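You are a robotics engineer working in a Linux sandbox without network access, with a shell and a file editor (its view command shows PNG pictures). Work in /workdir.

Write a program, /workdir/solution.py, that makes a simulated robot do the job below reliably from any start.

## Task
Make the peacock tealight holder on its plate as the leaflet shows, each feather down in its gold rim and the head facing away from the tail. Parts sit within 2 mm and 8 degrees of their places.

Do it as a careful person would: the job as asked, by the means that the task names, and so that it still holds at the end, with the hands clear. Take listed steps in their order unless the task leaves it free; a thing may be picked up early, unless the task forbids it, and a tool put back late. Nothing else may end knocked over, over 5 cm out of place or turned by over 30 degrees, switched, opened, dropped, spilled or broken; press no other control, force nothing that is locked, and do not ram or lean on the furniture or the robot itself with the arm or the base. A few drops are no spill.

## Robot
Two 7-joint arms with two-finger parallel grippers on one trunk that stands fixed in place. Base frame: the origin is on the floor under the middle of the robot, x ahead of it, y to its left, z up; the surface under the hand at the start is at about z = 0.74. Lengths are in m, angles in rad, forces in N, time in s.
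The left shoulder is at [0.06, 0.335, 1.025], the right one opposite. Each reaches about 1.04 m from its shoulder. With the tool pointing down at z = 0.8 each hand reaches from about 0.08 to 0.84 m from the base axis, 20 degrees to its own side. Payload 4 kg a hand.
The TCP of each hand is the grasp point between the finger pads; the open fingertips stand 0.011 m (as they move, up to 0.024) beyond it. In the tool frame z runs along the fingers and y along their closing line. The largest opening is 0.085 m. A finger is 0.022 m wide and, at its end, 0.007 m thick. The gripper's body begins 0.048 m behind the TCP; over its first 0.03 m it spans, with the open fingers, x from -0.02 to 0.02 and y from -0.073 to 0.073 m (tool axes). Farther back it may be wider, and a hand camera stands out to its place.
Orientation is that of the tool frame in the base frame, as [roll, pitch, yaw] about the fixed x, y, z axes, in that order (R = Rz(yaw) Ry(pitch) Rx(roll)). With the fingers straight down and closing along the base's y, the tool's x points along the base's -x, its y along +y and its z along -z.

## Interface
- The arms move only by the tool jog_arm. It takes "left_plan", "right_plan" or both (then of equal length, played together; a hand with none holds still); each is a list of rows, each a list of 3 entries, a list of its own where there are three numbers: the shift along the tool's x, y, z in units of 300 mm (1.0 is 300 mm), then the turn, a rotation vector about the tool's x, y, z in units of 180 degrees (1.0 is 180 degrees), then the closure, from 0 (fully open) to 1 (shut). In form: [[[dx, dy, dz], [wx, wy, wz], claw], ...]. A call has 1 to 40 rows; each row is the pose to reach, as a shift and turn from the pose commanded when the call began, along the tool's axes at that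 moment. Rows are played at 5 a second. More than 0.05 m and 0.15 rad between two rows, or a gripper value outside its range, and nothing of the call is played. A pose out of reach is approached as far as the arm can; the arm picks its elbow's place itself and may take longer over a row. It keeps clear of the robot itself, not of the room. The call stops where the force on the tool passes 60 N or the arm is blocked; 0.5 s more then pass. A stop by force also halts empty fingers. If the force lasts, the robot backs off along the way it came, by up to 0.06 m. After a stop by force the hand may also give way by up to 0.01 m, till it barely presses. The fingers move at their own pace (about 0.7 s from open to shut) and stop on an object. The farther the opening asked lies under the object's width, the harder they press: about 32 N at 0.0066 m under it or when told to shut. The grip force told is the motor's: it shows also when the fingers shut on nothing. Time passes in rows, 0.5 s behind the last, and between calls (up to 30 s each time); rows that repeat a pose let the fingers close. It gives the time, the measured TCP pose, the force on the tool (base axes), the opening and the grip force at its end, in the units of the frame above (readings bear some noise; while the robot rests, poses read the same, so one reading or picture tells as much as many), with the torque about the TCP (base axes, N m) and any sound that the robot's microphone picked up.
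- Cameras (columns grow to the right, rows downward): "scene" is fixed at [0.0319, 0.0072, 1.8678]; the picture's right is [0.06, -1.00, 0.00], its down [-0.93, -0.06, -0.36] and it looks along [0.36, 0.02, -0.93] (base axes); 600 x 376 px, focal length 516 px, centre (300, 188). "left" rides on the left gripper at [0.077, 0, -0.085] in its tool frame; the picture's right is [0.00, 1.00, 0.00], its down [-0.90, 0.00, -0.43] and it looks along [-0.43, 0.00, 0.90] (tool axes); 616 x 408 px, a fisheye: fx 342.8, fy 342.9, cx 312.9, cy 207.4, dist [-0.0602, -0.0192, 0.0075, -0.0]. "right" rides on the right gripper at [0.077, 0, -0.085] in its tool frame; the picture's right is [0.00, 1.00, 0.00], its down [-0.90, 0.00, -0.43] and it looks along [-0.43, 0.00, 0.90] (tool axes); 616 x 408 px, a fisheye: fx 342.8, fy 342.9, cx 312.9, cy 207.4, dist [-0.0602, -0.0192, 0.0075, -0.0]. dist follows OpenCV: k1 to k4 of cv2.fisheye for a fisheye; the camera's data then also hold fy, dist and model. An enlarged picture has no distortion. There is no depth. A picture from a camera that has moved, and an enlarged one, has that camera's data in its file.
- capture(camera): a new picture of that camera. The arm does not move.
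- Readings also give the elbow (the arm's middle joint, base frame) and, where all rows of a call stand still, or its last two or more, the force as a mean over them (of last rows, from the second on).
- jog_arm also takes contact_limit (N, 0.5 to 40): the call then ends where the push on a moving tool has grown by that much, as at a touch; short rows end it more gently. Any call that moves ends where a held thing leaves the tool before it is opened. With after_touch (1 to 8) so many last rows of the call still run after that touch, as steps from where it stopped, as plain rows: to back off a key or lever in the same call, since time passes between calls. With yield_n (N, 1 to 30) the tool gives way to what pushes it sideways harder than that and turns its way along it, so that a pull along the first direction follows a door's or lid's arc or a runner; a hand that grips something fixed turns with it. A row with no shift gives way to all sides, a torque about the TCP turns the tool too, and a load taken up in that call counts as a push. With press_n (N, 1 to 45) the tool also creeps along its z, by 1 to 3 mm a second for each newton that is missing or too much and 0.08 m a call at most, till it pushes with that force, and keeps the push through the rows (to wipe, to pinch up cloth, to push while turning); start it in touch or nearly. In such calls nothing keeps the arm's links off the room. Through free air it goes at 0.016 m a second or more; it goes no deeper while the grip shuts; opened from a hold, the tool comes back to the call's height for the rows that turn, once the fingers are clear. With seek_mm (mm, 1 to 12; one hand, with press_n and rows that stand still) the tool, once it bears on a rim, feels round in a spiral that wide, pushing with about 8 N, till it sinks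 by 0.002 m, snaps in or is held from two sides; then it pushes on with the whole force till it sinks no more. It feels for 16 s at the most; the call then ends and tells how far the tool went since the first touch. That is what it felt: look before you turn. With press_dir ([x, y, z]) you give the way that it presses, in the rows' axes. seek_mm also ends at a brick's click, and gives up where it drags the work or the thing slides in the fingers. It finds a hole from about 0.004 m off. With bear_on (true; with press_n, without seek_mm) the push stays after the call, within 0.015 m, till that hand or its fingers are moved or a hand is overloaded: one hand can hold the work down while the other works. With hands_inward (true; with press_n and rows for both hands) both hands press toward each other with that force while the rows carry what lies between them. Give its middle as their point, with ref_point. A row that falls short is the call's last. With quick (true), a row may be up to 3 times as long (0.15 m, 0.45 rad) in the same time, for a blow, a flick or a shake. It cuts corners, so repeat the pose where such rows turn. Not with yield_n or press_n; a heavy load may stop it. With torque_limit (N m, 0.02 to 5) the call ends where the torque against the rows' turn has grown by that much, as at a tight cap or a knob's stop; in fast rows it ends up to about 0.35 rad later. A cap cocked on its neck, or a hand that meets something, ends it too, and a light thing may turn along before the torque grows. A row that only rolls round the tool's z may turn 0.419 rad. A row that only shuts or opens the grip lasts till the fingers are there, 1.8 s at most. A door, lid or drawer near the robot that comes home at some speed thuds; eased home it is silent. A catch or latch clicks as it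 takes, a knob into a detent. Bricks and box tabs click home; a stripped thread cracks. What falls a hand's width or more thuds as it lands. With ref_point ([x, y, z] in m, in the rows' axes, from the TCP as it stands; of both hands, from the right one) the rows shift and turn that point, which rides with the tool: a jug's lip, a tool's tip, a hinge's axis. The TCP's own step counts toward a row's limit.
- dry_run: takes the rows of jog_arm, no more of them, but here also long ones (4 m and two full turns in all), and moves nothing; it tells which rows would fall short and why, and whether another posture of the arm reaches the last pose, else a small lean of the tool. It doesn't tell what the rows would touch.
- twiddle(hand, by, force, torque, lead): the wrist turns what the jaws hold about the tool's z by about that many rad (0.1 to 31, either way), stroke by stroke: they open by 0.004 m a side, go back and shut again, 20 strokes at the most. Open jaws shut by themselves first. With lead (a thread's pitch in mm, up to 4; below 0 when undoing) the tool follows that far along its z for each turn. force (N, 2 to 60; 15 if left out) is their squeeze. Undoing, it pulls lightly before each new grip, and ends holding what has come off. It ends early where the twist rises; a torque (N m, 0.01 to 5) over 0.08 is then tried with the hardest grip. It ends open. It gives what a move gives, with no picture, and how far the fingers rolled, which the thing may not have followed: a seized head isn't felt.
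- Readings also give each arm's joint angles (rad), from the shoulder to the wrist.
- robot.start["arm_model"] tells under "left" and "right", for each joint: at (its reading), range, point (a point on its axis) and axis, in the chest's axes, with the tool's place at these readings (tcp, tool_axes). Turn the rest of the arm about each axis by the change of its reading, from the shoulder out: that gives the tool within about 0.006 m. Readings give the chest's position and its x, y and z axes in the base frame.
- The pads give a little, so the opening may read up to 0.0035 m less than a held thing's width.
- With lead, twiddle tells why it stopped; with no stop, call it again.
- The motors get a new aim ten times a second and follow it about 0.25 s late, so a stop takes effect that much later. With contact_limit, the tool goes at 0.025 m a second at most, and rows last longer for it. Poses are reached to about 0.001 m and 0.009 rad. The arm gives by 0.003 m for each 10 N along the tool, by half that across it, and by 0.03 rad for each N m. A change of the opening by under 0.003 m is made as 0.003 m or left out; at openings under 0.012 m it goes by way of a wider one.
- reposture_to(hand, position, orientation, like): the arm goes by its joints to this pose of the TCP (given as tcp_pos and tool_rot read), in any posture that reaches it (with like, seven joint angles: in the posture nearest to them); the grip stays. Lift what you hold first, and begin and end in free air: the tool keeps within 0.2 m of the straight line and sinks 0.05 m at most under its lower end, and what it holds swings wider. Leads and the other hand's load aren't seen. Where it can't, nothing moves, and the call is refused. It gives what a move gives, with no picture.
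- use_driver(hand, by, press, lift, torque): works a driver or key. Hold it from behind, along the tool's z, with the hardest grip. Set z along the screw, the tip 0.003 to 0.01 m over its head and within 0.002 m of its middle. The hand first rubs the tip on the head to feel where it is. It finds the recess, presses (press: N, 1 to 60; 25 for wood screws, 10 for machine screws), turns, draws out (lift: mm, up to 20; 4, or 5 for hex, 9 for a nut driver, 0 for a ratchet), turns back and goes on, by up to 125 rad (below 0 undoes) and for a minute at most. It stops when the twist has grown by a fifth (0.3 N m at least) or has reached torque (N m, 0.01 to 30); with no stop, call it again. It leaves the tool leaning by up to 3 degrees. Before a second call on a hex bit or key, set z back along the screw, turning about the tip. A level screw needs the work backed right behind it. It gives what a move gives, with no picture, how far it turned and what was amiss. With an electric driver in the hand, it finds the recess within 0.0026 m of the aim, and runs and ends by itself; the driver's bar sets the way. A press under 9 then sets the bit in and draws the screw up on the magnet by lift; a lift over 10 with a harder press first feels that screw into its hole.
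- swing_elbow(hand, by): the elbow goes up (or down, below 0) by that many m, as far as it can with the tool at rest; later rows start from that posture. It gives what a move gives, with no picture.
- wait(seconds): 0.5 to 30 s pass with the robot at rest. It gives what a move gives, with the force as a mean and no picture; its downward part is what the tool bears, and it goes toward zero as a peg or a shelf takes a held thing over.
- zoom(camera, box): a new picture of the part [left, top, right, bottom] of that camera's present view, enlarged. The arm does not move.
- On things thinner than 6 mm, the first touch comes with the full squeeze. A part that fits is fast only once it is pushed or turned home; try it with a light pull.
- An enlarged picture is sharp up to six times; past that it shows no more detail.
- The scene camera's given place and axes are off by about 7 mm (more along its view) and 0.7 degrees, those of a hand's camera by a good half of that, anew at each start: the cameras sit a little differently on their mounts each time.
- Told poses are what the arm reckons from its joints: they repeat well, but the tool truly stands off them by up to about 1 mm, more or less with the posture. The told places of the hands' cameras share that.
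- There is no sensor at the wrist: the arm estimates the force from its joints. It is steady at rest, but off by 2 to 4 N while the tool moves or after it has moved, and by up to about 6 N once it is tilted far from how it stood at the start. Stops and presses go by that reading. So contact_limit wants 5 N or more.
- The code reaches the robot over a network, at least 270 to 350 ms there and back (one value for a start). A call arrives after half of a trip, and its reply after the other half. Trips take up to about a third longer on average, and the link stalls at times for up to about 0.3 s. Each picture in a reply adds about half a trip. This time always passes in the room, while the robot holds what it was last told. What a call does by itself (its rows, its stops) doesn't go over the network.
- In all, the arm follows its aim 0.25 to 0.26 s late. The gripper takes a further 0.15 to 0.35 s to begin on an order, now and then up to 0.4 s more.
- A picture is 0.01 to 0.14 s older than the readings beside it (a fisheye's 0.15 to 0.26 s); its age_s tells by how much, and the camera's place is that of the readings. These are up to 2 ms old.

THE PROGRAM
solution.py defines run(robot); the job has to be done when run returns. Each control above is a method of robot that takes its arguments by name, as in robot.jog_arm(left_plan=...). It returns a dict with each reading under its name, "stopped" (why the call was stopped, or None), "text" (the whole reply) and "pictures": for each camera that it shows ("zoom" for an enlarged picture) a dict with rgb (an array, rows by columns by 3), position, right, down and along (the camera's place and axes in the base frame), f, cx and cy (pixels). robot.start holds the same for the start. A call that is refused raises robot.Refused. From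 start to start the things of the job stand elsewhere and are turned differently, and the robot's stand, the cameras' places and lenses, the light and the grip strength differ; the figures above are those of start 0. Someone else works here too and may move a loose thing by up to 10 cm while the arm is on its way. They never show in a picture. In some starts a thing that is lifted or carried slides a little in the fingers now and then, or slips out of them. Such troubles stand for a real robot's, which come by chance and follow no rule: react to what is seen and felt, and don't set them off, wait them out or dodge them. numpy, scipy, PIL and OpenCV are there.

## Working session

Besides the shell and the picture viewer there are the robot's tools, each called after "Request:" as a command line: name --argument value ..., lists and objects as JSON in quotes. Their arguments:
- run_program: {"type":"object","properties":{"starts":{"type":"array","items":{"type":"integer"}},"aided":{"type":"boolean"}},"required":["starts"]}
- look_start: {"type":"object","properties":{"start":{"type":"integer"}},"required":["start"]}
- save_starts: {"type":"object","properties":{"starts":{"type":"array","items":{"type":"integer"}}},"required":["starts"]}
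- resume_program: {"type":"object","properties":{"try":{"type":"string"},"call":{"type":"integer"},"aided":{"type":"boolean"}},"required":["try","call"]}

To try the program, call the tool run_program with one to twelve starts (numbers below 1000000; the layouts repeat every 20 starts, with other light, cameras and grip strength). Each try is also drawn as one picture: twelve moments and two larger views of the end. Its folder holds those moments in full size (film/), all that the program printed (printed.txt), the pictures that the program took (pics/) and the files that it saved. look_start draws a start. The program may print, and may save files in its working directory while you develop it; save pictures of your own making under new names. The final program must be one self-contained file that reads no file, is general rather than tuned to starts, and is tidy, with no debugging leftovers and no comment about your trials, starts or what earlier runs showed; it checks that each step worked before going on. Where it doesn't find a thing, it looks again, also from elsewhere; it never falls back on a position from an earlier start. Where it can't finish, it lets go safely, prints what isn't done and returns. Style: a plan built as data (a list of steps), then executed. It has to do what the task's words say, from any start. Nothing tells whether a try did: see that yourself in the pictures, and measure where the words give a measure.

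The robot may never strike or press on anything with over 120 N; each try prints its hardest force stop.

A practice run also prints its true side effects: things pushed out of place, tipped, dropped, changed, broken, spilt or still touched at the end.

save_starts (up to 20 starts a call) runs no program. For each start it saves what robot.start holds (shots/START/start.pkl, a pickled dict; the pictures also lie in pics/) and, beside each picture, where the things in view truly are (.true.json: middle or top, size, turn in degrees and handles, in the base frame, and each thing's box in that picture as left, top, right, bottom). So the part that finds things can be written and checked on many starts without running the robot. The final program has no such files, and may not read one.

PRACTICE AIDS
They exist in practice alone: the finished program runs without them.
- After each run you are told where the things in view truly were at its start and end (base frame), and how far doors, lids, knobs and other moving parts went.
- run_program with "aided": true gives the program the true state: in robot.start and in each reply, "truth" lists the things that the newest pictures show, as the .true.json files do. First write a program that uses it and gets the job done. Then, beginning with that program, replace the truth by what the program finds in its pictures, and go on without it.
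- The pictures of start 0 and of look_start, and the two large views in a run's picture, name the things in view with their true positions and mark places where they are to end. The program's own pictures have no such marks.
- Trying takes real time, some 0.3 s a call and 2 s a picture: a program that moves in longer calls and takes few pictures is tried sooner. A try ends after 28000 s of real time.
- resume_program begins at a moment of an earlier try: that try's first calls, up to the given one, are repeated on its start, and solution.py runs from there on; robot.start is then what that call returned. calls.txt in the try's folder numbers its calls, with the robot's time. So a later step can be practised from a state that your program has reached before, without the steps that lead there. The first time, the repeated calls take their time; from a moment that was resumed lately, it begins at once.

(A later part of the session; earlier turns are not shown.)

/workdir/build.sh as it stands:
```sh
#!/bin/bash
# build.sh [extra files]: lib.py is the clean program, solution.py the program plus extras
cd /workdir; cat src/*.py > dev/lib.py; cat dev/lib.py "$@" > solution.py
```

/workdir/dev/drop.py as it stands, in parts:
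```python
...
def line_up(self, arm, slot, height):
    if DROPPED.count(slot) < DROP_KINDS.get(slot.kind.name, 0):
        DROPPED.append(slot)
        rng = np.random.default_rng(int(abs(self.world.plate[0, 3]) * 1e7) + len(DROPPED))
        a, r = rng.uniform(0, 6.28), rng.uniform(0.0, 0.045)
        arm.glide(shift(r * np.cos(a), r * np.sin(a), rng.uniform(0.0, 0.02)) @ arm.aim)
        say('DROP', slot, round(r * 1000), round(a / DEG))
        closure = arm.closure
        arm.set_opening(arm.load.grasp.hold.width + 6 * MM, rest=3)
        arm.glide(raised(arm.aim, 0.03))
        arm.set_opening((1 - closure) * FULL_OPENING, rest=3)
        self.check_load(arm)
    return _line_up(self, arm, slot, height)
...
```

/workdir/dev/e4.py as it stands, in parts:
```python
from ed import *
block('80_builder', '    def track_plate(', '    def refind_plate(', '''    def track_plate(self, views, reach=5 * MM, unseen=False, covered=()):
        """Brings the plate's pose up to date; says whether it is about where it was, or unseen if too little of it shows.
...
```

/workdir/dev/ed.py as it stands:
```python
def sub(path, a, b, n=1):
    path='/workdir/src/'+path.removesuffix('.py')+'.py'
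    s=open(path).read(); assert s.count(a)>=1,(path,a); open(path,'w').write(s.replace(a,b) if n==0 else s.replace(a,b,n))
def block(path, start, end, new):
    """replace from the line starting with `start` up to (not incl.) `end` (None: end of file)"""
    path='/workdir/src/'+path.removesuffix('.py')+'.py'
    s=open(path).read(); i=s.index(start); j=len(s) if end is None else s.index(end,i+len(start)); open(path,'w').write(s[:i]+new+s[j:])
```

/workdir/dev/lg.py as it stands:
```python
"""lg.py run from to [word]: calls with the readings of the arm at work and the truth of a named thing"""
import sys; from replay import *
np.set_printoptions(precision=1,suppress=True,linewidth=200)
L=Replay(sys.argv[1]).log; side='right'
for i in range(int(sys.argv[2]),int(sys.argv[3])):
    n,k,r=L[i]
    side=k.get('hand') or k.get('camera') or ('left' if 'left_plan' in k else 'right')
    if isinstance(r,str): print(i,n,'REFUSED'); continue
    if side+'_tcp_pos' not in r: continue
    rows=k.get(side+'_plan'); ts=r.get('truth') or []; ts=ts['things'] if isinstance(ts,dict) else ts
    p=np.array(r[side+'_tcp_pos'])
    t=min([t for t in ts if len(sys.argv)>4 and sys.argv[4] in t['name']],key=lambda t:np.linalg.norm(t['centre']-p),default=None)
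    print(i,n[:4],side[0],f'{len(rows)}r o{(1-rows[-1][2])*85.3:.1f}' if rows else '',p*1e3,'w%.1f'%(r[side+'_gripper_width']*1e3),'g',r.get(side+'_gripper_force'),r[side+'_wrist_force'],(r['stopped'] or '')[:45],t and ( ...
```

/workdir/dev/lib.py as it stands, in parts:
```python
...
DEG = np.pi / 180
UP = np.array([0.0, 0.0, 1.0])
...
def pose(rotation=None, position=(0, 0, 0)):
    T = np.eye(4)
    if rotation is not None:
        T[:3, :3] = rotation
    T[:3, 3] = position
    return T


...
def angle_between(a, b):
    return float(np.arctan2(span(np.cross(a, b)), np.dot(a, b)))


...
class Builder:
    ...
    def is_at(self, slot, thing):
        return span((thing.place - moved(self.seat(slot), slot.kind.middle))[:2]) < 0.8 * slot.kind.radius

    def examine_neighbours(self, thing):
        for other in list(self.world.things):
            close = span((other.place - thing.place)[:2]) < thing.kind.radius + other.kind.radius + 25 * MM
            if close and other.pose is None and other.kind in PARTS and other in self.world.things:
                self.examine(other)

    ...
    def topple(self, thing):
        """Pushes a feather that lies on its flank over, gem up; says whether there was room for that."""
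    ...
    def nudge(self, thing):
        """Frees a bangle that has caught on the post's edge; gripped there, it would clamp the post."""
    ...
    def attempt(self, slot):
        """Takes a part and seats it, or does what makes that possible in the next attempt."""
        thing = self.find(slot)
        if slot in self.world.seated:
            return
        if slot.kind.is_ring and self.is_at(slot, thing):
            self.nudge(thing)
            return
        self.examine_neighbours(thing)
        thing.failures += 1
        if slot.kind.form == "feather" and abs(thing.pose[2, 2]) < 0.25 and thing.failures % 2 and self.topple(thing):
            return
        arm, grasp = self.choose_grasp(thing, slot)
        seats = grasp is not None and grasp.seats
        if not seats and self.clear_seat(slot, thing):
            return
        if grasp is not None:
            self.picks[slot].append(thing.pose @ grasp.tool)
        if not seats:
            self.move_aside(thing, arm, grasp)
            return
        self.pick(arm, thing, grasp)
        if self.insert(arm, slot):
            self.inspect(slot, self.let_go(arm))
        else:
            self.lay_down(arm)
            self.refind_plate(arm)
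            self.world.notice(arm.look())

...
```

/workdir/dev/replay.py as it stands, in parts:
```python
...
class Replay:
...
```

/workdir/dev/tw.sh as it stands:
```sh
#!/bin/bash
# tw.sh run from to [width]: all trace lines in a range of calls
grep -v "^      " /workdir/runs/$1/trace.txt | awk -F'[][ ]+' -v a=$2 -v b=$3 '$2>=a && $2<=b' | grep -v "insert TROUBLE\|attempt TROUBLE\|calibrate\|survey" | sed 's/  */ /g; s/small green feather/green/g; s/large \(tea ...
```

Request:
run_program --starts '[157,160,163,164,165,166]' --aided true

```text
start 157: the program ran to its end; ended at 1067 s after 459 calls; force stops 0; side effects: none; picture: runs/034_start157/film.png
truly, at the start (base frame, m): peacock plate middle [0.463, -0.125, 0.772], turned -90.0 degrees; purple silk bangle middle [0.306, -0.33, 0.756], turned -7.0 degrees; gold silk bangle middle [0.325, -0.449, 0.756], turned -87.0 degrees; purple silk bangle middle [0.445, -0.415, 0.756], turned -90.0 degrees; candle cup middle [0.424, -0.34, 0.761], turned -34.0 degrees; tealight middle [0.545, -0.315, 0.759], turned -90.0 degrees; peacock head middle [0.496, -0.498, 0.78], turned 75.0 degrees; large teal feather middle [0.635, 0.128, 0.746], turned -42.0 degrees; large blue feather middle [0.578, 0.096, 0.757], turned 89.0 degrees; large teal feather middle [0.43, 0.192, 0.757], turned 172.0 degrees; large blue feather middle [0.552, 0.227, 0.755], turned 90.0 degrees; large teal feather middle [0.427, 0.269, 0.746], turned 0.0 degrees; large blue feather middle [0.33, 0.22, 0.757], turned -34.0 degrees; large teal feather middle [0.59, 0.196, 0.757], turned 86.0 degrees; small green feather middle [0.453, 0.031, 0.757], turned -80.0 degrees; small green feather middle [0.329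, 0.023, 0.757], turned -174.0 degrees
truly, at the end (base frame, m): peacock plate middle [0.462, -0.125, 0.772], turned -90.0 degrees; purple silk bangle middle [0.453, -0.104, 0.787], turned -11.0 degrees; gold silk bangle middle [0.325, -0.449, 0.756], turned -87.0 degrees; purple silk bangle middle [0.445, -0.415, 0.756], turned -90.0 degrees; candle cup middle [0.424, -0.34, 0.761], turned -34.0 degrees; tealight middle [0.545, -0.315, 0.759], turned -90.0 degrees; peacock head middle [0.496, -0.498, 0.78], turned 75.0 degrees; large teal feather middle [0.635, 0.128, 0.746], turned -42.0 degrees; large blue feather middle [0.578, 0.096, 0.757], turned 89.0 degrees; large teal feather middle [0.43, 0.192, 0.757], turned 172.0 degrees; large blue feather middle [0.551, 0.227, 0.755], turned 89.0 degrees; large teal feather middle [0.427, 0.269, 0.746], turned 0.0 degrees; large blue feather middle [0.33, 0.22, 0.757], turned -34.0 degrees; large teal feather middle [0.59, 0.196, 0.757], turned 86.0 degrees; small green feather middle [0.494, -0.164, 0.769], turned -38.0 degrees; small green feather middle [0.46, -0.185, 0.769], turned -76.0 degrees
purple bangle number 1 on the post: the purple bangle slipped out of the fingers
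purple bangle number 1 on the post: the fingers did not close on the purple bangle
Not done: purple bangle number 1 on the post; gold bangle number 2 on the post; purple bangle number 3 on the post; candle cup in the post; tealight in the cup; peacock head in its socket
calls 459 sim 1066 cpu 68 real 670

start 160: the program ran to its end; ended at 1918 s after 910 calls; force stops 0; side effects: none; picture: runs/034_start160/film.png
truly, at the start (base frame, m): peacock plate middle [0.412, 0.025, 0.772], turned -90.0 degrees; purple silk bangle middle [0.254, -0.163, 0.756], turned 89.0 degrees; gold silk bangle middle [0.373, -0.188, 0.756], turned -2.0 degrees; purple silk bangle middle [0.497, -0.361, 0.745], turned -144.0 degrees; candle cup middle [0.235, -0.047, 0.757], turned -100.0 degrees; tealight middle [0.533, -0.16, 0.759], turned -172.0 degrees; peacock head middle [0.405, -0.365, 0.78], turned 1.0 degrees; large teal feather middle [0.459, 0.187, 0.757], turned -48.0 degrees; large blue feather middle [0.538, 0.264, 0.757], turned 10.0 degrees; large teal feather middle [0.28, 0.414, 0.746], turned -98.0 degrees; large blue feather middle [0.232, 0.014, 0.749], turned 94.0 degrees; large teal feather middle [0.336, 0.409, 0.746], turned 32.0 degrees; large blue feather middle [0.305, 0.329, 0.757], turned 123.0 degrees; large teal feather middle [0.347, 0.224, 0.757], turned 65.0 degrees; small green feather middle [0.255, 0.125, 0.757], turned -32.0 degrees; small green feather middle [0.223, 0.344, 0.746], turned -113.0 degrees
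truly, at the end (base frame, m): peacock plate middle [0.413, 0.025, 0.772], turned -90.0 degrees; purple silk bangle middle [0.395, 0.025, 0.768], turned 98.0 degrees; gold silk bangle middle [0.395, 0.026, 0.778], turned 6.0 degrees; purple silk bangle middle [0.395, 0.025, 0.788], turned -118.0 degrees; candle cup middle [0.395, 0.026, 0.794], turned -149.0 degrees; tealight middle [0.395, 0.026, 0.806], turned 60.0 degrees; peacock head middle [0.329, 0.025, 0.803], turned -89.0 degrees; large teal feather middle [0.459, 0.187, 0.757], turned -48.0 degrees; large blue feather middle [0.538, 0.264, 0.757], turned 10.0 degrees; large teal feather middle [0.28, 0.414, 0.746], turned -98.0 degrees; large blue feather middle [0.232, 0.014, 0.749], turned 94.0 degrees; large teal feather middle [0.336, 0.409, 0.746], turned 32.0 degrees; large blue feather middle [0.305, 0.329, 0.757], turned 123.0 degrees; large teal feather middle [0.285, 0.271, 0.757], turned 23.0 degrees; small green feather middle [0.411, -0.035, 0.769], turned -76.0 degrees; small green feather middle [0.41, 0.085, 0.769], turned 77.0 degrees
purple bangle number 1 on the post: the purple bangle slipped out of the fingers
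purple bangle number 1 on the post: the purple bangle has moved in the fingers
gold bangle number 2 on the post: the gold bangle slipped out of the fingers
gold bangle number 2 on the post: the gold bangle is no longer where it was
gold bangle number 2 on the post: the gold bangle has moved in the fingers
purple bangle number 3 on the post: the purple bangle slipped out of the fingers
candle cup in the post: the candle cup slipped out of the fingers
tealight in the cup: the tealight slipped out of the fingers
tealight in the cup: the tealight slipped out of the fingers
peacock head in its socket: the peacock head slipped out of the fingers
peacock head in its socket: the peacock head is no longer where it was
peacock head in its socket: the peacock head slipped out of the fingers
The peacock tealight holder is finished.
calls 910 sim 1917 cpu 133 real 1259

start 163: the program ran to its end; ended at 1015 s after 463 calls; force stops 0; side effects: none; picture: runs/034_start163/film.png
truly, at the start (base frame, m): peacock plate middle [0.513, -0.075, 0.772], turned -90.0 degrees; purple silk bangle middle [0.382, -0.299, 0.756], turned 28.0 degrees; gold silk bangle middle [0.374, -0.408, 0.756], turned 33.0 degrees; purple silk bangle middle [0.495, -0.365, 0.756], turned -90.0 degrees; candle cup middle [0.48, -0.282, 0.761], turned -123.0 degrees; tealight middle [0.652, -0.355, 0.755], turned -32.0 degrees; peacock head middle [0.546, -0.459, 0.78], turned 104.0 degrees; large teal feather middle [0.617, 0.123, 0.757], turned 0.0 degrees; large blue feather middle [0.553, 0.166, 0.757], turned -79.0 degrees; large teal feather middle [0.376, 0.3, 0.746], turned -51.0 degrees; large blue feather middle [0.376, -0.1, 0.757], turned 87.0 degrees; large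 teal feather middle [0.586, 0.311, 0.746], turned -13.0 degrees; large blue feather middle [0.505, 0.319, 0.746], turned 134.0 degrees; large teal feather middle [0.352, 0.146, 0.757], turned 48.0 degrees; small green feather middle [0.322, 0.019, 0.746], turned -102.0 degrees; small green feather middle [0.415, 0.169, 0.757], turned -107.0 degrees
truly, at the end (base frame, m): peacock plate middle [0.513, -0.075, 0.772], turned -90.0 degrees; purple silk bangle middle [0.495, -0.074, 0.768], turned 33.0 degrees; gold silk bangle middle [0.506, -0.086, 0.788], turned 36.0 degrees; purple silk bangle middle [0.495, -0.365, 0.756], turned -90.0 degrees; candle cup middle [0.48, -0.282, 0.761], turned -123.0 degrees; tealight middle [0.652, -0.355, 0.755], turned -32.0 degrees; peacock head middle [0.546, -0.459, 0.78], turned 104.0 degrees; large teal feather middle [0.617, 0.123, 0.757], turned 0.0 degrees; large blue feather middle [0.553, 0.166, 0.757], turned -79.0 degrees; large teal feather middle [0.376, 0.3, 0.746], turned -51.0 degrees; large blue feather middle [0.376, -0.1, 0.757], turned 87.0 degrees; large teal feather middle [0.586, 0.311, 0.746], turned -13.0 degrees; large blue feather middle [0.505, 0.319, 0.746], turned 134.0 degrees; large teal feather middle [0.352, 0.146, 0.757], turned 48.0 degrees; small green feather middle [0.51, -0.015, 0.769], turned 75.0 degrees; small green feather middle [0.544, -0.113, 0.769], turned -38.0 degrees
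purple bangle number 1 on the post: the purple bangle slipped out of the fingers
gold bangle number 2 on the post: the gold bangle slipped out of the fingers
Not done: gold bangle number 2 on the post; purple bangle number 3 on the post; candle cup in the post; tealight in the cup; peacock head in its socket
calls 463 sim 1014 cpu 69 real 638

start 164: the program ran to its end; ended at 1330 s after 538 calls; force stops 0; side effects: none; picture: runs/034_start164/film.png
truly, at the start (base frame, m): peacock plate middle [0.463, -0.075, 0.772], turned -90.0 degrees; purple silk bangle middle [0.293, -0.157, 0.754], turned -177.0 degrees; gold silk bangle middle [0.296, -0.061, 0.756], turned -180.0 degrees; purple silk bangle middle [0.438, -0.471, 0.745], turned 114.0 degrees; candle cup middle [0.434, -0.286, 0.761], turned 87.0 degrees; tealight middle [0.525, -0.284, 0.759], turned -126.0 degrees; peacock head middle [0.537, -0.441, 0.78], turned -135.0 degrees; large teal feather middle [0.668, 0.169, 0.746], turned 137.0 degrees; large blue feather middle [0.544, 0.165, 0.757], turned 12.0 degrees; large teal feather middle [0.355, 0.289, 0.749], turned 168.0 degrees; large blue feather middle [0.454, 0.08, 0.757], turned 16.0 degrees; large teal feather middle [0.483, 0.288, 0.75], turned -43.0 degrees; large blue feather middle [0.404, 0.267, 0.757], turned 169.0 degrees; large teal feather middle [0.31, 0.082, 0.757], turned 3.0 degrees; small green feather middle [0.285, 0.196, 0.746], turned 53.0 degrees; small green feather middle [0.332, 0.166, 0.757], turned 19.0 degrees
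truly, at the end (base frame, m): peacock plate middle [0.463, -0.075, 0.772], turned -90.0 degrees; purple silk bangle middle [0.421, -0.081, 0.787], turned 174.0 degrees; gold silk bangle middle [0.296, -0.061, 0.756], turned -180.0 degrees; purple silk bangle middle [0.438, -0.471, 0.745], turned 114.0 degrees; candle cup middle [0.434, -0.286, 0.761], turned 87.0 degrees; tealight middle [0.525, -0.284, 0.759], turned -126.0 degrees; peacock head middle [0.537, -0.441, 0.78], turned -135.0 degrees; large teal feather middle [0.668, 0.169, 0.746], turned 137.0 degrees; large blue feather middle [0.544, 0.165, 0.757], turned 12.0 degrees; large teal feather middle [0.355, 0.289, 0.749], turned 168.0 degrees; large blue feather middle [0.454, 0.08, 0.757], turned 16.0 degrees; large teal feather middle [0.483, 0.288, 0.75], turned -42.0 degrees; large blue feather middle [0.404, 0.267, 0.757], turned 169.0 degrees; large teal feather middle [0.31, 0.082, 0.757], turned 3.0 degrees; small green feather middle [0.46, -0.014, 0.769], turned 77.0 degrees; small green feather middle [0.494, -0.113, 0.769], turned -38.0 degrees
purple bangle number 1 on the post: the purple bangle slipped out of the fingers
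Not done: purple bangle number 1 on the post; gold bangle number 2 on the post; purple bangle number 3 on the post; candle cup in the post; tealight in the cup; peacock head in its socket
calls 538 sim 1330 cpu 72 real 798

start 165: the program ran to its end; ended at 1966 s after 951 calls; force stops 0; side effects: none; picture: runs/034_start165/film.png
truly, at the start (base frame, m): peacock plate middle [0.513, -0.125, 0.772], turned -90.0 degrees; purple silk bangle middle [0.341, -0.324, 0.754], turned 34.0 degrees; gold silk bangle middle [0.386, -0.439, 0.756], turned 94.0 degrees; purple silk bangle middle [0.486, -0.455, 0.756], turned 93.0 degrees; candle cup middle [0.534, -0.31, 0.761], turned -84.0 degrees; tealight middle [0.602, -0.34, 0.759], turned -109.0 degrees; peacock head middle [0.515, -0.392, 0.791], turned -27.0 degrees; large teal feather middle [0.583, 0.055, 0.757], turned 123.0 degrees; large blue feather middle [0.734, 0.101, 0.746], turned 24.0 degrees; large teal feather middle [0.443, 0.272, 0.746], turned 13.0 degrees; large blue feather middle [0.628, 0.201, 0.757], turned 119.0 degrees; large teal feather middle [0.421, 0.197, 0.757], turned 148.0 degrees; large blue feather middle [0.587, 0.27, 0.746], turned -80.0 degrees; large teal feather middle [0.367, -0.011, 0.757], turned -175.0 degrees; small green feather middle [0.529, 0.078, 0.757], turned -41.0 degrees; small green feather middle [0.37, -0.09, 0.757], turned -132.0 degrees
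truly, at the end (base frame, m): peacock plate middle [0.513, -0.125, 0.772], turned -90.0 degrees; purple silk bangle middle [0.496, -0.125, 0.768], turned 17.0 degrees; gold silk bangle middle [0.496, -0.125, 0.778], turned 103.0 degrees; purple silk bangle middle [0.496, -0.126, 0.788], turned 82.0 degrees; candle cup middle [0.496, -0.126, 0.794], turned -55.0 degrees; tealight middle [0.496, -0.126, 0.806], turned -91.0 degrees; peacock head middle [0.43, -0.125, 0.803], turned -89.0 degrees; large teal feather middle [0.583, 0.055, 0.757], turned 123.0 degrees; large blue feather middle [0.734, 0.101, 0.746], turned 24.0 degrees; large teal feather middle [0.444, 0.28, 0.746], turned 13.0 degrees; large blue feather middle [0.628, 0.201, 0.757], turned 119.0 degrees; large teal feather middle [0.421, 0.197, 0.757], turned 148.0 degrees; large blue feather middle [0.587, 0.27, 0.746], turned -80.0 degrees; large teal feather middle [0.367, -0.011, 0.757], turned -175.0 degrees; small green feather middle [0.545, -0.164, 0.769], turned -42.0 degrees; small green feather middle [0.511, -0.186, 0.769], turned -73.0 degrees
small green feather in inner rim 5: no grasp was found for the small green feather
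purple bangle number 1 on the post: the purple bangle slipped out of the fingers
gold bangle number 2 on the post: the gold bangle slipped out of the fingers
purple bangle number 3 on the post: the purple bangle slipped out of the fingers
purple bangle number 3 on the post: the purple bangle has moved in the fingers
candle cup in the post: the candle cup slipped out of the fingers
candle cup in the post: the candle cup slipped out of the fingers
candle cup in the post: the candle cup has moved in the fingers
tealight in the cup: the tealight slipped out of the fingers
tealight in the cup: the tealight slipped out of the fingers
tealight in the cup: the tealight has moved in the fingers
peacock head in its socket: the peacock head slipped out of the fingers
peacock head in its socket: the peacock head slipped out of the fingers
The peacock tealight holder is finished.
calls 951 sim 1966 cpu 152 real 1301

start 166: the program ran to its end; ended at 1231 s after 602 calls; force stops 0; side effects: none; picture: runs/034_start166/film.png
truly, at the start (base frame, m): peacock plate middle [0.513, 0.025, 0.772], turned -90.0 degrees; purple silk bangle middle [0.343, -0.12, 0.754], turned -176.0 degrees; gold silk bangle middle [0.344, -0.29, 0.755], turned -27.0 degrees; purple silk bangle middle [0.48, -0.301, 0.756], turned -180.0 degrees; candle cup middle [0.492, -0.152, 0.761], turned 81.0 degrees; tealight middle [0.591, -0.143, 0.759], turned 84.0 degrees; peacock head middle [0.588, -0.24, 0.791], turned 6.0 degrees; large teal feather middle [0.747, 0.251, 0.746], turned 46.0 degrees; large blue feather middle [0.622, 0.21, 0.757], turned -50.0 degrees; large teal feather middle [0.404, 0.409, 0.746], turned 30.0 degrees; large blue feather middle [0.618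, 0.373, 0.757], turned -117.0 degrees; large teal feather middle [0.494, 0.325, 0.757], turned -121.0 degrees; large blue feather middle [0.437, 0.281, 0.757], turned 41.0 degrees; large teal feather middle [0.437, 0.193, 0.757], turned 172.0 degrees; small green feather middle [0.628, 0.324, 0.757], turned 85.0 degrees; small green feather middle [0.534, 0.225, 0.757], turned 167.0 degrees
truly, at the end (base frame, m): peacock plate middle [0.513, 0.025, 0.772], turned -90.0 degrees; purple silk bangle middle [0.494, 0.026, 0.768], turned -173.0 degrees; gold silk bangle middle [0.496, 0.026, 0.778], turned -8.0 degrees; purple silk bangle middle [0.495, 0.025, 0.788], turned -173.0 degrees; candle cup middle [0.496, 0.025, 0.794], turned 78.0 degrees; tealight middle [0.496, 0.025, 0.806], turned 88.0 degrees; peacock head middle [0.429, 0.025, 0.803], turned -90.0 degrees; large teal feather middle [0.747, 0.251, 0.746], turned 46.0 degrees; large blue feather middle [0.622, 0.21, 0.757], turned -50.0 degrees; large teal feather middle [0.404, 0.409, 0.746], turned 30.0 degrees; large blue feather middle [0.618, 0.373, 0.757], turned -117.0 degrees; large teal feather middle [0.494, 0.325, 0.757], turned -121.0 degrees; large blue feather middle [0.437, 0.281, 0.757], turned 41.0 degrees; large teal feather middle [0.437, 0.193, 0.757], turned 172.0 degrees; small green feather middle [0.544, 0.064, 0.769], turned 39.0 degrees; small green feather middle [0.544, -0.013, 0.769], turned -39.0 degrees
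small green feather in inner rim 3: the small green feather has moved in the fingers
purple bangle number 1 on the post: the purple bangle slipped out of the fingers
gold bangle number 2 on the post: the gold bangle slipped out of the fingers
purple bangle number 3 on the post: the purple bangle slipped out of the fingers
purple bangle number 3 on the post: the purple bangle has moved in the fingers
candle cup in the post: the candle cup slipped out of the fingers
tealight in the cup: the tealight slipped out of the fingers
peacock head in its socket: the peacock head slipped out of the fingers
peacock head in its socket: the peacock head slipped out of the fingers
peacock head in its socket: the peacock head has moved in the fingers
The peacock tealight holder is finished.
calls 602 sim 1231 cpu 93 real 846
```

```bash
cd /workdir/dev; for r in 157 163 164; do echo == $r; grep -A9 "DROP" ../runs/034_start$r/trace.txt | grep -v "measure_load\|track_plate\|TROUBLE" | cut -c1-230 | tail -6; done; echo; grep -h "nudge\|DROP.*bangle" ../runs/034_start16[056]/trace.txt ../runs/033*/trace.txt | cut -c1-120
cat > w5.py <<'EOF'
import sys
from replay import *
rows=[]
for run in ('034_start157','034_start163','034_start164'):
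    R=Replay(run)
    c=int([l for l in open(f'/workdir/runs/{run}/trace.txt') if 'inspect' in l][-1][1:5])
    idx=[i for i in sorted(R.files) if i<c][-2:]
    rows.append(np.vstack([cv2.resize(cv2.imread(R.files[i]),(420,420)) for i in idx[:2]]))
cv2.imwrite('/workdir/pics/m.png',np.hstack(rows))
EOF
python w5.py
```

```text
== 157
[ 238    522] DROP purple bangle number 1 on the post 24 63
[ 246    534] inspect purple bangle number 1 on the post: False NONE 0.04 0.10 0.06 0.07 0.09 0.08 TRUE purple silk  [14.5 23.6 24.2] yaw-17 tilt39 
[ 251    541] examine left purple bangle [ 456.1 -102.9  769.8] s0.80 n2 -> purple bangle [ 457.6 -107.   782.   -33.8   20.8   -5.1] s0.92 n1 mid [ 459.3 -104.4  785.9] TRUE purple silk  [ 459. -103.  787.] yaw-17 tilt39 
[ 251    541] choose_grasp left seat w62 gap4.0 lean0 cost-1.4 [   0.     0.    18.3 -180.     0.  -135. ] tool [ 463.8  -97.4  796.2 -171.5  -38.2 -136.7] 
[ 258    558] STOPPED jog_arm stopped in row 2 (left hand): the held thing left the tool; the commanded pose is now the measured one
[ 259    559] STOPPED jog_arm stopped in row 2 (left hand): the held thing left the tool; the commanded pose is now the measured one
== 163
[ 294    636] DROP gold bangle number 2 on the post 15 309
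[ 302    648] inspect gold bangle number 2 on the post: False [ 8.7 -7.9 10.9 41.6 21.6 23.6] 0.04 0.77 0.75 0.78 0.56 0.14 TRUE purple silk  [-0.   2.9 -5.6] yaw33 tilt0 
[ 307    664] nudge gold bangle [503.7 -84.8 784.4  41.6  21.6  23.4] s0.78 n1 
[ 307    664] attempt ==== gold bangle number 2 on the post False 
[ 313    671] inspect gold bangle number 2 on the post: False [ 8.8 -8.2 10.9 39.2 27.3 16.9] 0.19 0.81 0.80 0.79 0.54 0.14 TRUE purple silk  [-0.2  2.7 -5.6] yaw33 tilt0 
[ 318    688] nudge gold bangle [504.  -84.9 784.5  39.2  27.3  16.7] s0.81 n1 
== 164
[ 297    664] DROP purple bangle number 1 on the post 13 185
[ 305    676] inspect purple bangle number 1 on the post: False [-11.8  -3.7  21.7  17.5 -43.4  -6.5] 0.20 0.21 0.25 0.24 0.22 0.10 TRUE purple silk  [-15.2  -6.3  24.6] yaw172 tilt46 
[ 310    696] nudge purple bangle [433.4 -77.4 785.2  17.5 -43.4  -6.4] s0.98 n1 
[ 310    696] attempt ==== purple bangle number 1 on the post False 
[ 316    704] inspect purple bangle number 1 on the post: False [-16.9  -5.   20.8  21.  -40.8 -15.1] 0.29 0.23 0.22 0.22 0.22 0.10 TRUE purple silk  [-20.3  -6.9  23.6] yaw176 tilt44 
[ 321    725] nudge purple bangle [428.4 -79.  784.2  21.  -40.8 -15. ] s0.90 n1 

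[ 240    522] DROP purple bangle number 1 on the post 5 118
[ 253    554] nudge purple bangle [391.3  32.5 785.  -42.6 -19.4  14.4] s0.93 n1 
[ 264    577] nudge purple bangle [388.9  36.4 784.3 -42.2 -14.9  17. ] s0.89 n1 
[ 275    600] nudge purple bangle [387.7  39.3 783.5 -38.  -20.4   6.7] s0.87 n1 
[ 286    624] nudge purple bangle [387.5  41.4 783.4 -35.5 -23.8  -1. ] s0.91 n1 
[ 297    648] nudge purple bangle [387.2  41.5 783.2 -37.8 -19.5   3.9] s0.87 n1 
[ 313    686] nudge purple bangle [386.4  44.3 782.8 -37.9 -17.6   4.9] s0.89 n1 
[ 389    829] DROP gold bangle number 2 on the post 13 215
[ 402    856] nudge gold bangle [382.2  21.4 784.7  13.9 -44.1   0.6] s0.80 n1 
[ 418    894] nudge gold bangle [376.9  19.6 783.7  18.5 -42.6  -6.6] s0.89 n1 
[ 434    932] nudge gold bangle [373.8  18.5 783.6  17.8 -40.   -6.4] s0.93 n1 
[ 450    976] nudge gold bangle [374.   18.5 782.9  17.4 -40.1  -6.2] s0.90 n1 
[ 466   1015] nudge gold bangle [374.1  18.8 782.9  15.4 -41.1  -3.4] s0.81 n1 
[ 494   1083] nudge gold bangle [375.7  18.9 782.7  15.6 -40.6  -5.3] s0.88 n1 
[ 510   1120] nudge gold bangle [375.8  19.1 782.5  14.5 -40.5  -3.1] s0.85 n1 
[ 526   1172] nudge gold bangle [375.2  19.2 782.6  15.4 -41.   -4.6] s0.87 n1 
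[ 542   1207] nudge gold bangle [375.4  19.4 782.6   9.9 -41.6   2.6] s0.81 n1 
[ 611   1342] nudge gold bangle [395.9  25.2 784.2  16.2   3.5   3.6] s0.93 n1 
[ 634   1382] DROP purple bangle number 3 on the post 31 161
[ 274    626] DROP purple bangle number 1 on the post 37 91
[ 324    712] DROP gold bangle number 2 on the post 14 252
[ 337    741] nudge gold bangle [ 490.1 -134.4  783.9   37.6  -25.9   11.1] s0.81 n1 
[ 348    764] nudge gold bangle [ 489.8 -134.9  783.3   41.6  -13.7   -3.8] s0.74 n1 
[ 364    803] nudge gold bangle [ 488.8 -137.5  782.7   40.9  -12.3   -4.3] s0.92 n1 
[ 380    859] nudge gold bangle [ 487.3 -140.9  781.7   39.3  -13.8   -3.9] s0.80 n1 
[ 396    895] nudge gold bangle [ 487.6 -140.9  782.1   40.9  -15.6   -2.3] s0.72 n1 
[ 412    934] nudge gold bangle [ 486.4 -141.6  781.9   38.3  -15.8   -2.1] s0.84 n1 
[ 428    975] nudge gold bangle [ 485.9 -143.3  782.2   39.   -14.8   -3.4] s0.92 n1 
[ 474   1069] nudge gold bangle [ 493.8 -123.4  783.8  -11.1    4.5   -1.1] s0.80 n1 
[ 496   1106] DROP purple bangle number 3 on the post 28 210
[ 242    520] DROP purple bangle number 1 on the post 39 249
[ 284    590] nudge purple bangle [495.4  25.2 785.4  22.7  -0.2  -5.7] s0.62 n1 
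[ 305    634] DROP gold bangle number 2 on the post 1 131
[ 318    662] nudge gold bangle [495.3  25.1 785.1  12.2 -10.7  -0.7] s0.68 n1 
[ 341    701] DROP purple bangle number 3 on the post 25 237
[ 529   1023] nudge purple bangle [ 444.8 -126.5  784.3  -10.    14.1   -0.9] s0.96 n1 
[ 552   1066] DROP gold bangle number 2 on the post 19 184
[ 570   1118] nudge gold bangle [ 428.  -129.7  782.7    4.8  -43.5    9.7] s0.95 n1 
[ 586   1156] nudge gold bangle [ 427.3 -130.2  783.3    7.4  -42.9    7.6] s0.91 n1 
[ 602   1196] nudge gold bangle [ 426.9 -132.5  782.8   14.4  -39.4    3.1] s0.94 n1 
[ 522   1032] DROP gold bangle number 2 on the post 2 268
[ 536   1061] nudge gold bangle [397.4  23.1 786.8  23.5  15.5   9.5] s0.87 n1 
[ 547   1083] nudge gold bangle [398.   21.6 787.5  25.   16.    1.5] s0.85 n1 
[ 557   1104] nudge gold bangle [397.7  17.8 787.5  31.9   6.    3.6] s0.91 n1 
[ 568   1128] nudge gold bangle [400.5  14.8 784.4  42.5  13.9   7.8] s0.86 n1 
[ 584   1168] nudge gold bangle [402.8  10.2 783.3  40.2  14.8   9.1] s0.90 n1 
[ 600   1207] nudge gold bangle [403.8   9.  782.8  39.6  16.    8.1] s0.90 n1 
[ 616   1248] nudge gold bangle [404.7   6.8 783.   38.8  15.9   7.7] s0.88 n1 
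[ 632   1288] nudge gold bangle [405.7   7.  783.   37.3  19.    6. ] s0.88 n1 
[ 703   1410] nudge gold bangle [393.5  25.5 784.3 -12.4  10.   -3.7] s0.90 n1 
[ 433    812] DROP gold bangle number 2 on the post 19 190
[ 451    854] nudge gold bangle [ 378.9 -178.   782.9   20.2  -40.5  -22.3] s0.92 n1 
[ 468    908] nudge gold bangle [ 378.4 -178.   783.    21.3  -40.9  -23.1] s0.91 n1 
[ 484    944] nudge gold bangle [ 376.7 -179.2  782.5   18.5  -39.3  -17.8] s0.77 n1 
[ 500    990] nudge gold bangle [ 376.7 -179.3  783.1   20.   -38.4  -20.4] s0.84 n1 
[ 476    936] nudge purple bangle [494.7 -77.  785.    4.8 -18.1  -1.6] s0.83 n1 
[ 497    974] DROP gold bangle number 2 on the post 33 13
```

View /workdir/pics/m.png

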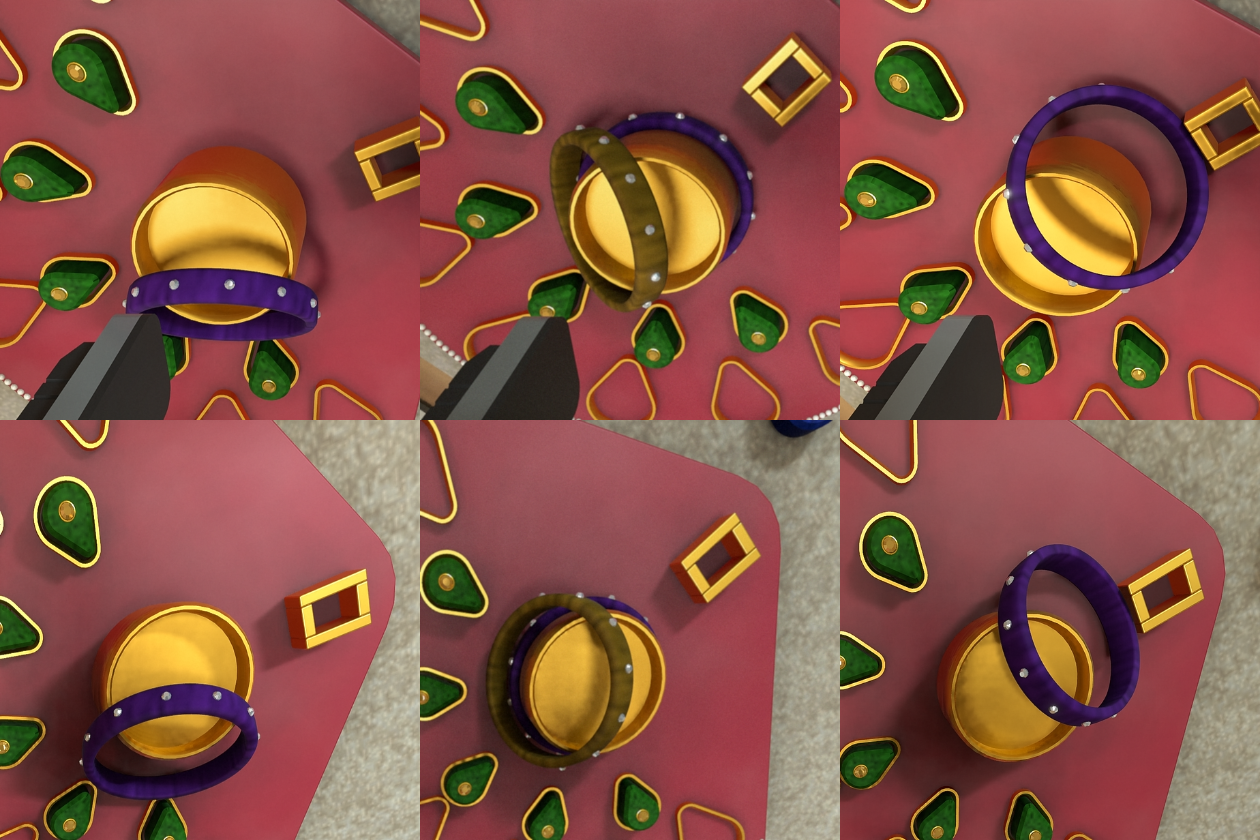

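```bash
cd /workdir/dev; python lg.py 034_start157 254 262 purple | cut -c1-200; python lg.py 028_start139 503 528 purple | cut -c1-200 | grep -v "zoom\|repo"; python - <<'EOF'
from replay import *
L=Replay('034_start157').log
for i in (257,258): print(L[i][1], L[i][2]['text'][:420])
EOF
./tw.sh 034_start157 258 300 200; ./tw.sh 034_start165 150 215 200 | grep -v "^\[.*\] \(ml\|tp\)"
```

```text
255 jog_ l 1r o70.4 [469.3 -87.1 807.5] w70.4 g 0.1 [0.2, -1.2, 0.3]  (array([ 459., -103.,  787.]), 39, -17.0)
256 jog_ l 6r o70.4 [463.9 -95.4 794.7] w70.4 g 0.1 [0.5, 0.2, -1.7]  (array([ 459., -103.,  787.]), 39, -17.0)
257 jog_ l 2r o53.4 [464.7 -95.3 795.4] w56.0 g 16.6 [1.3, 0.0, 0.0] stopped in row 2 (left hand): the held thing  (array([ 455., -108.,  788.]), 46, -9.0)
258 jog_ l 2r o53.4 [464.5 -95.5 794.9] w62.7 g 0.0 [0.3, 0.2, -0.9] stopped in row 2 (left hand): the held thing  (array([ 452., -111.,  789.]), 47, -10.0)
259 jog_ l 2r o70.4 [464.5 -95.3 795.3] w70.4 g 0.0 [-0.4, 0.2, -1.5]  (array([ 449., -113.,  788.]), 48, -12.0)
260 jog_ l 1r o70.4 [474.5 -80.5 816.5] w70.4 g 0.0 [-0.3, -1.4, 0.0]  (array([ 449., -113.,  788.]), 47, -12.0)
261 jog_ l 2r o70.4 [474.1 -80.7 861.7] w70.4 g 0.1 [0.4, -1.1, -1.4]  (array([ 449., -113.,  788.]), 47, -12.0)
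504 jog_ r 1r o70.4 [ 474.8 -499.7  779.3] w70.3 g 0.0 [-4.1, 0.2, -2.1]  (array([ 474., -495.,  751.]), 12, 164.0)
505 jog_ r 6r o70.4 [ 474.6 -496.5  763.3] w70.3 g 0.1 [-2.8, 0.4, -1.4]  (array([ 474., -495.,  751.]), 12, 164.0)
506 jog_ r 2r o53.4 [ 474.8 -496.6  763.9] w54.7 g 2.9 [-3.1, 0.2, -1.7] stopped in row 2 (right hand): the held thing (array([ 475., -494.,  751.]), 12, 166.0)
507 jog_ r 2r o53.4 [ 474.7 -496.5  763.9] w63.1 g 0.0 [-3.0, 0.2, -1.7] stopped in row 2 (right hand): the held thing (array([ 475., -494.,  751.]), 12, 166.0)
508 jog_ r 2r o70.4 [ 474.7 -496.6  764. ] w70.8 g 0.0 [-3.1, 0.2, -1.7]  (array([ 474., -494.,  751.]), 12, 166.0)
509 jog_ r 1r o70.4 [ 474.9 -502.8  790.9] w70.8 g 0.0 [-3.5, 1.0, -3.0]  (array([ 474., -494.,  751.]), 12, 166.0)
510 jog_ r 1r o70.4 [ 474.5 -502.2  811.6] w70.8 g 0.1 [-3.6, 0.8, -1.6]  (array([ 474., -494.,  751.]), 12, 166.0)
512 jog_ r 2r o85.3 [ 426.6 -509.   850. ] w85.2 g 0.1 [-3.4, 0.3, -2.0]  (array([ 474., -494.,  751.]), 12, 166.0)
518 jog_ r 3r o85.3 [ 473.3 -503.9  790.2] w85.2 g 0.0 [-2.6, 0.5, -2.9]  (array([ 474., -494.,  751.]), 12, 166.0)
519 jog_ r 2r o70.4 [ 473.2 -503.9  790.2] w70.3 g 0.1 [-2.7, 1.5, -2.5]  (array([ 474., -494.,  751.]), 12, 166.0)
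521 jog_ r 1r o70.4 [ 473.8 -500.7  779.1] w70.3 g 0.1 [-3.1, 0.4, 0.2]  (array([ 474., -494.,  751.]), 12, 166.0)
522 jog_ r 6r o70.4 [ 473.8 -497.2  763.4] w70.3 g 0.1 [-2.1, 0.7, 0.0]  (array([ 474., -494.,  751.]), 12, 166.0)
523 jog_ r 2r o53.4 [ 474.  -497.6  763.3] w54.5 g 6.9 [-3.4, 0.4, 0.4] stopped in row 2 (right hand): the held thing (array([ 474., -495.,  751.]), 12, 167.0)
524 jog_ r 2r o53.4 [ 474.  -497.6  763.3] w53.5 g 3.3 [-3.5, 0.5, 0.2]  (array([ 474., -494.,  751.]), 12, 167.0)
526 jog_ r 3r o53.4 [ 473.8 -497.8  788.6] w53.5 g 3.5 [-4.1, -0.4, -2.0]  (array([ 474., -495.,  776.]), 12, 167.0)
527 jog_ r 3r o53.4 [ 473.9 -497.7  868. ] w53.3 g 2.5 [-3.4, -0.6, -2.5]  (array([ 474., -495.,  855.]), 12, 171.0)
{'left_plan': [[[0.0, 0.0, 0.0], [0.0, 0.0, 0.0], 0.3739742086752639], [[0.0, 0.0, 0.0], [0.0, 0.0, 0.0], 0.3739742086752639]]} time: 557.6
left_tcp_pos: [0.4647, -0.0953, 0.7954]
left_tool_rot: [-2.992, -0.67, -2.386]
left_wrist_force: [1.3, 0.0, 0.0]
left_mean force: [1.42, -0.57, -1.14]
left_ft_torque: [-0.15, 0.39, -0.08]
left_gripper_width: 0.056
left_gripper_force: 16.6
left_joint angles: [0.421, 0.991, -0.091, 1.365, -0.737, 1.009, 2.332]
left_elbow: [0.3831, 0.1911, 1.2562]
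right_tcp_pos: [0.3296, -0.5808, 1.0908]
right_tool_rot: [3.1
{'left_plan': [[[0.0, 0.0, 0.0], [0.0, 0.0, 0.0], 0.3739742086752639], [[0.0, 0.0, 0.0], [0.0, 0.0, 0.0], 0.3739742086752639]]} time: 559.0
left_tcp_pos: [0.4645, -0.0955, 0.7949]
left_tool_rot: [-2.994, -0.674, -2.386]
left_wrist_force: [0.3, 0.2, -0.9]
left_mean force: [1.16, -0.44, -0.03]
left_ft_torque: [-0.19, 0.19, 0.06]
left_gripper_width: 0.0627
left_gripper_force: 0.0
left_joint angles: [0.419, 0.995, -0.093, 1.361, -0.735, 1.012, 2.334]
left_elbow: [0.3839, 0.1911, 1.2552]
right_tcp_pos: [0.3295, -0.5808, 1.0908]
right_tool_rot: [3.
[ 258 558] STOPPED jog_arm stopped in row 2 (left hand): the held thing left the tool; the commanded pose is now the measured one
[ 259 559] STOPPED jog_arm stopped in row 2 (left hand): the held thing left the tool; the commanded pose is now the measured one
[ 261 562] pick TROUBLE the fingers did not close on the purple bangle
[ 268 571] ex left purple bangle [ 447.6 -118.3 783.8 -45.8 15.3 -7.4] s0.88 n1 mid [ 449. -114.9 787.1] TRUE purple silk [ 449. -113. 788.] yaw-12 tilt47 
[ 273 588] nudge purple bangle [ 447.6 -118.3 783.8 -45.8 15.3 -7.4] s0.88 n1 
[ 273 588] attempt ==== purple bangle number 1 on the post False 
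[ 279 601] tp True s0.97/524 d[ 0.9 0.4 -1. -0. 0. 0.1] 
[ 279 601] inspect purple bangle number 1 on the post: False [ 6.4 15.7 20.4 -34.1 31.7 15.4] 0.15 0.88 0.21 0.90 0.27 0.08 TRUE purple silk [ 6.6 19.2 24.2] yaw-12 tilt45 
[ 284 624] nudge purple bangle [ 451.8 -110.6 783.1 -34.1 31.7 15.5] s0.90 n1 
[ 284 624] attempt ==== purple bangle number 1 on the post False 
[ 290 632] tp True s0.97/495 d[-1.1 -1. -0.5 -0. 0. 0. ] 
[ 290 632] inspect purple bangle number 1 on the post: False [ 6.3 15.6 20.3 -44.5 3.3 -19.2] 0.15 0.14 0.09 0.09 0.21 0.18 TRUE purple silk [ 7.7 20.3 24.2] yaw-12 tilt45 
[ 295 648] nudge purple bangle [ 450.7 -111.7 783.1 -44.5 3.3 -19.1] s0.90 n1 
[ 295 648] attempt ==== purple bangle number 1 on the post False 
[ 150 354] pick opening 15.1 F 14.8 load [ -0.4 -0.2 28.8 180. 0. 178.4] 
[ 155 367] line_up True off [ 0.1 0.4 6.3 -0.1 0. 0.3] aim-tcp [-0.2 0.2 0.2] 
[ 156 369] insert True off [-0. 0. 0.2 0. 0.1 0.4] force [-0.5 0.9 5.3] 
[ 163 378] inspect green in inner rim 4: True [-0.2 0.2 0. 1. -0.2 -1. ] 0.82 0.85 0.90 0.90 0.79 0.80 TRUE small green [50.3 62.5 6.2] yaw104 tilt0 
[ 163 378] attempt ==== green in inner rim 4 True (3.5s)
[ 168 384] ex right green [ 334.5 -195.7 745.4 -91.3 24. 101.9] s0.84 n1 mid [ 328.1 -193.6 743.7] TRUE purple silk [ 341. -324. 754.] yaw34 tilt17 
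[ 168 384] topple False green [ 334.5 -195.7 745.4 -91.3 24. 101.9] s0.84 n1 
[ 168 384] choose_grasp none 
[ 168 384] choose_grasp none 
[ 168 384] drag TROUBLE no grasp was found for the green
[ 173 392] ex right green [ 335. -195.8 746.2 -90.8 24.3 101.9] s0.97 n1 mid [ 328.6 -193.8 744.6] TRUE purple silk [ 341. -324. 754.] yaw34 tilt17 
[ 173 392] choose_grasp none 
[ 173 392] choose_grasp none 
[ 176 403] STOPPED jog_arm stopped in row 15 (right hand): the force on the tool changed by as much as was asked; the commanded pose now lies on the row's line, as far along as the tool got
[ 178 408] drag green [ 317.4 -178.2 746.2 -90.8 24.3 101.9] s0.97 n1 
[ 178 408] attempt ==== green in inner rim 5 False 
[ 184 414] ex right green [ 334. -195.1 746.5 -91. 27.9 101.8] s0.65 n1 mid [ 327.6 -193.1 744.7] TRUE purple silk [ 341. -324. 754.] yaw34 tilt17 
[ 184 414] topple False green [ 334. -195.1 746.5 -91. 27.9 101.8] s0.65 n1 
[ 184 414] choose_grasp none 
[ 184 414] choose_grasp none 
[ 187 426] STOPPED jog_arm stopped in row 15 (right hand): the force on the tool changed by as much as was asked; the commanded pose now lies on the row's line, as far along as the tool got
[ 189 431] drag green [ 324.5 -172. 746.5 -91. 27.9 101.8] s0.65 n1 
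[ 189 431] attempt ==== green in inner rim 5 False 
[ 195 438] ex right green [ 333.3 -193.4 746.8 -90.8 27.3 101.1] s0.74 n1 mid [ 326.9 -191.3 745. ] TRUE purple silk [ 341. -324. 754.] yaw34 tilt17 
[ 195 438] choose_grasp left move w12 gap3.5 lean90 cost40.0 [ -8.7 -23.9 11.5 -102. 0. -26.8] tool [ 321.1 -192.6 771.8 167.3 0.5 101.5] 
[ 195 438] choose_grasp IGNORING left move w12 gap3.5 lean90 cost40.0 [ -8.7 -23.9 11.5 -102. 0. -26.8] tool [ 321.1 -192.6 771.8 167.3 0.5 101.5] 
[ 204 466] pick opening 11.5 F 15.6 load [ -9.3 -24.6 6. -90. 0. -26.8] 
[ 204 466] route left 4 legs 
[ 213 494] lay_down green [511.6 60.1 761.6] s0.80 n2 
[ 213 494] attempt ==== green in inner rim 5 False (3.5s)
```

```bash
cd /workdir/dev; cat > e.py <<'EOF'
from ed import *
sub('80_builder','''        if slot.kind.is_ring and self.is_at(slot, thing):
            self.nudge(thing)
            return
        self.examine_neighbours(thing)
        thing.failures += 1
        if slot.kind.form == "feather" and abs(thing.pose[2, 2]) < 0.25 and thing.failures % 2 and self.topple(thing):
            return
''','''        self.examine_neighbours(thing)
        thing.failures += 1
        tilt = angle_between(thing.pose[:3, 2], UP) / DEG
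        if slot.kind.is_ring and self.is_at(slot, thing) and tilt < 30 and thing.failures % 4:
            self.nudge(thing)
            return
        if slot.kind.form == "feather" and 75 < tilt < 105 and thing.failures % 2 and self.topple(thing):
            return
''')
EOF
python e.py; sed -i "s/^PLAN\[:\] = .*/PLAN[:] = PLAN[:5] + PLAN[12:15]/; s/rng.uniform(0.0, 0.045)/rng.uniform(0.0, 0.022)/; s/^DROP_KINDS = .*/DROP_KINDS = {'gold bangle': 2, 'purple bangle': 2}/" drop.py; cd ..; ./build.sh dev/trace.py dev/drop.py; python -c "import solution"
```

```text
(no output)
```

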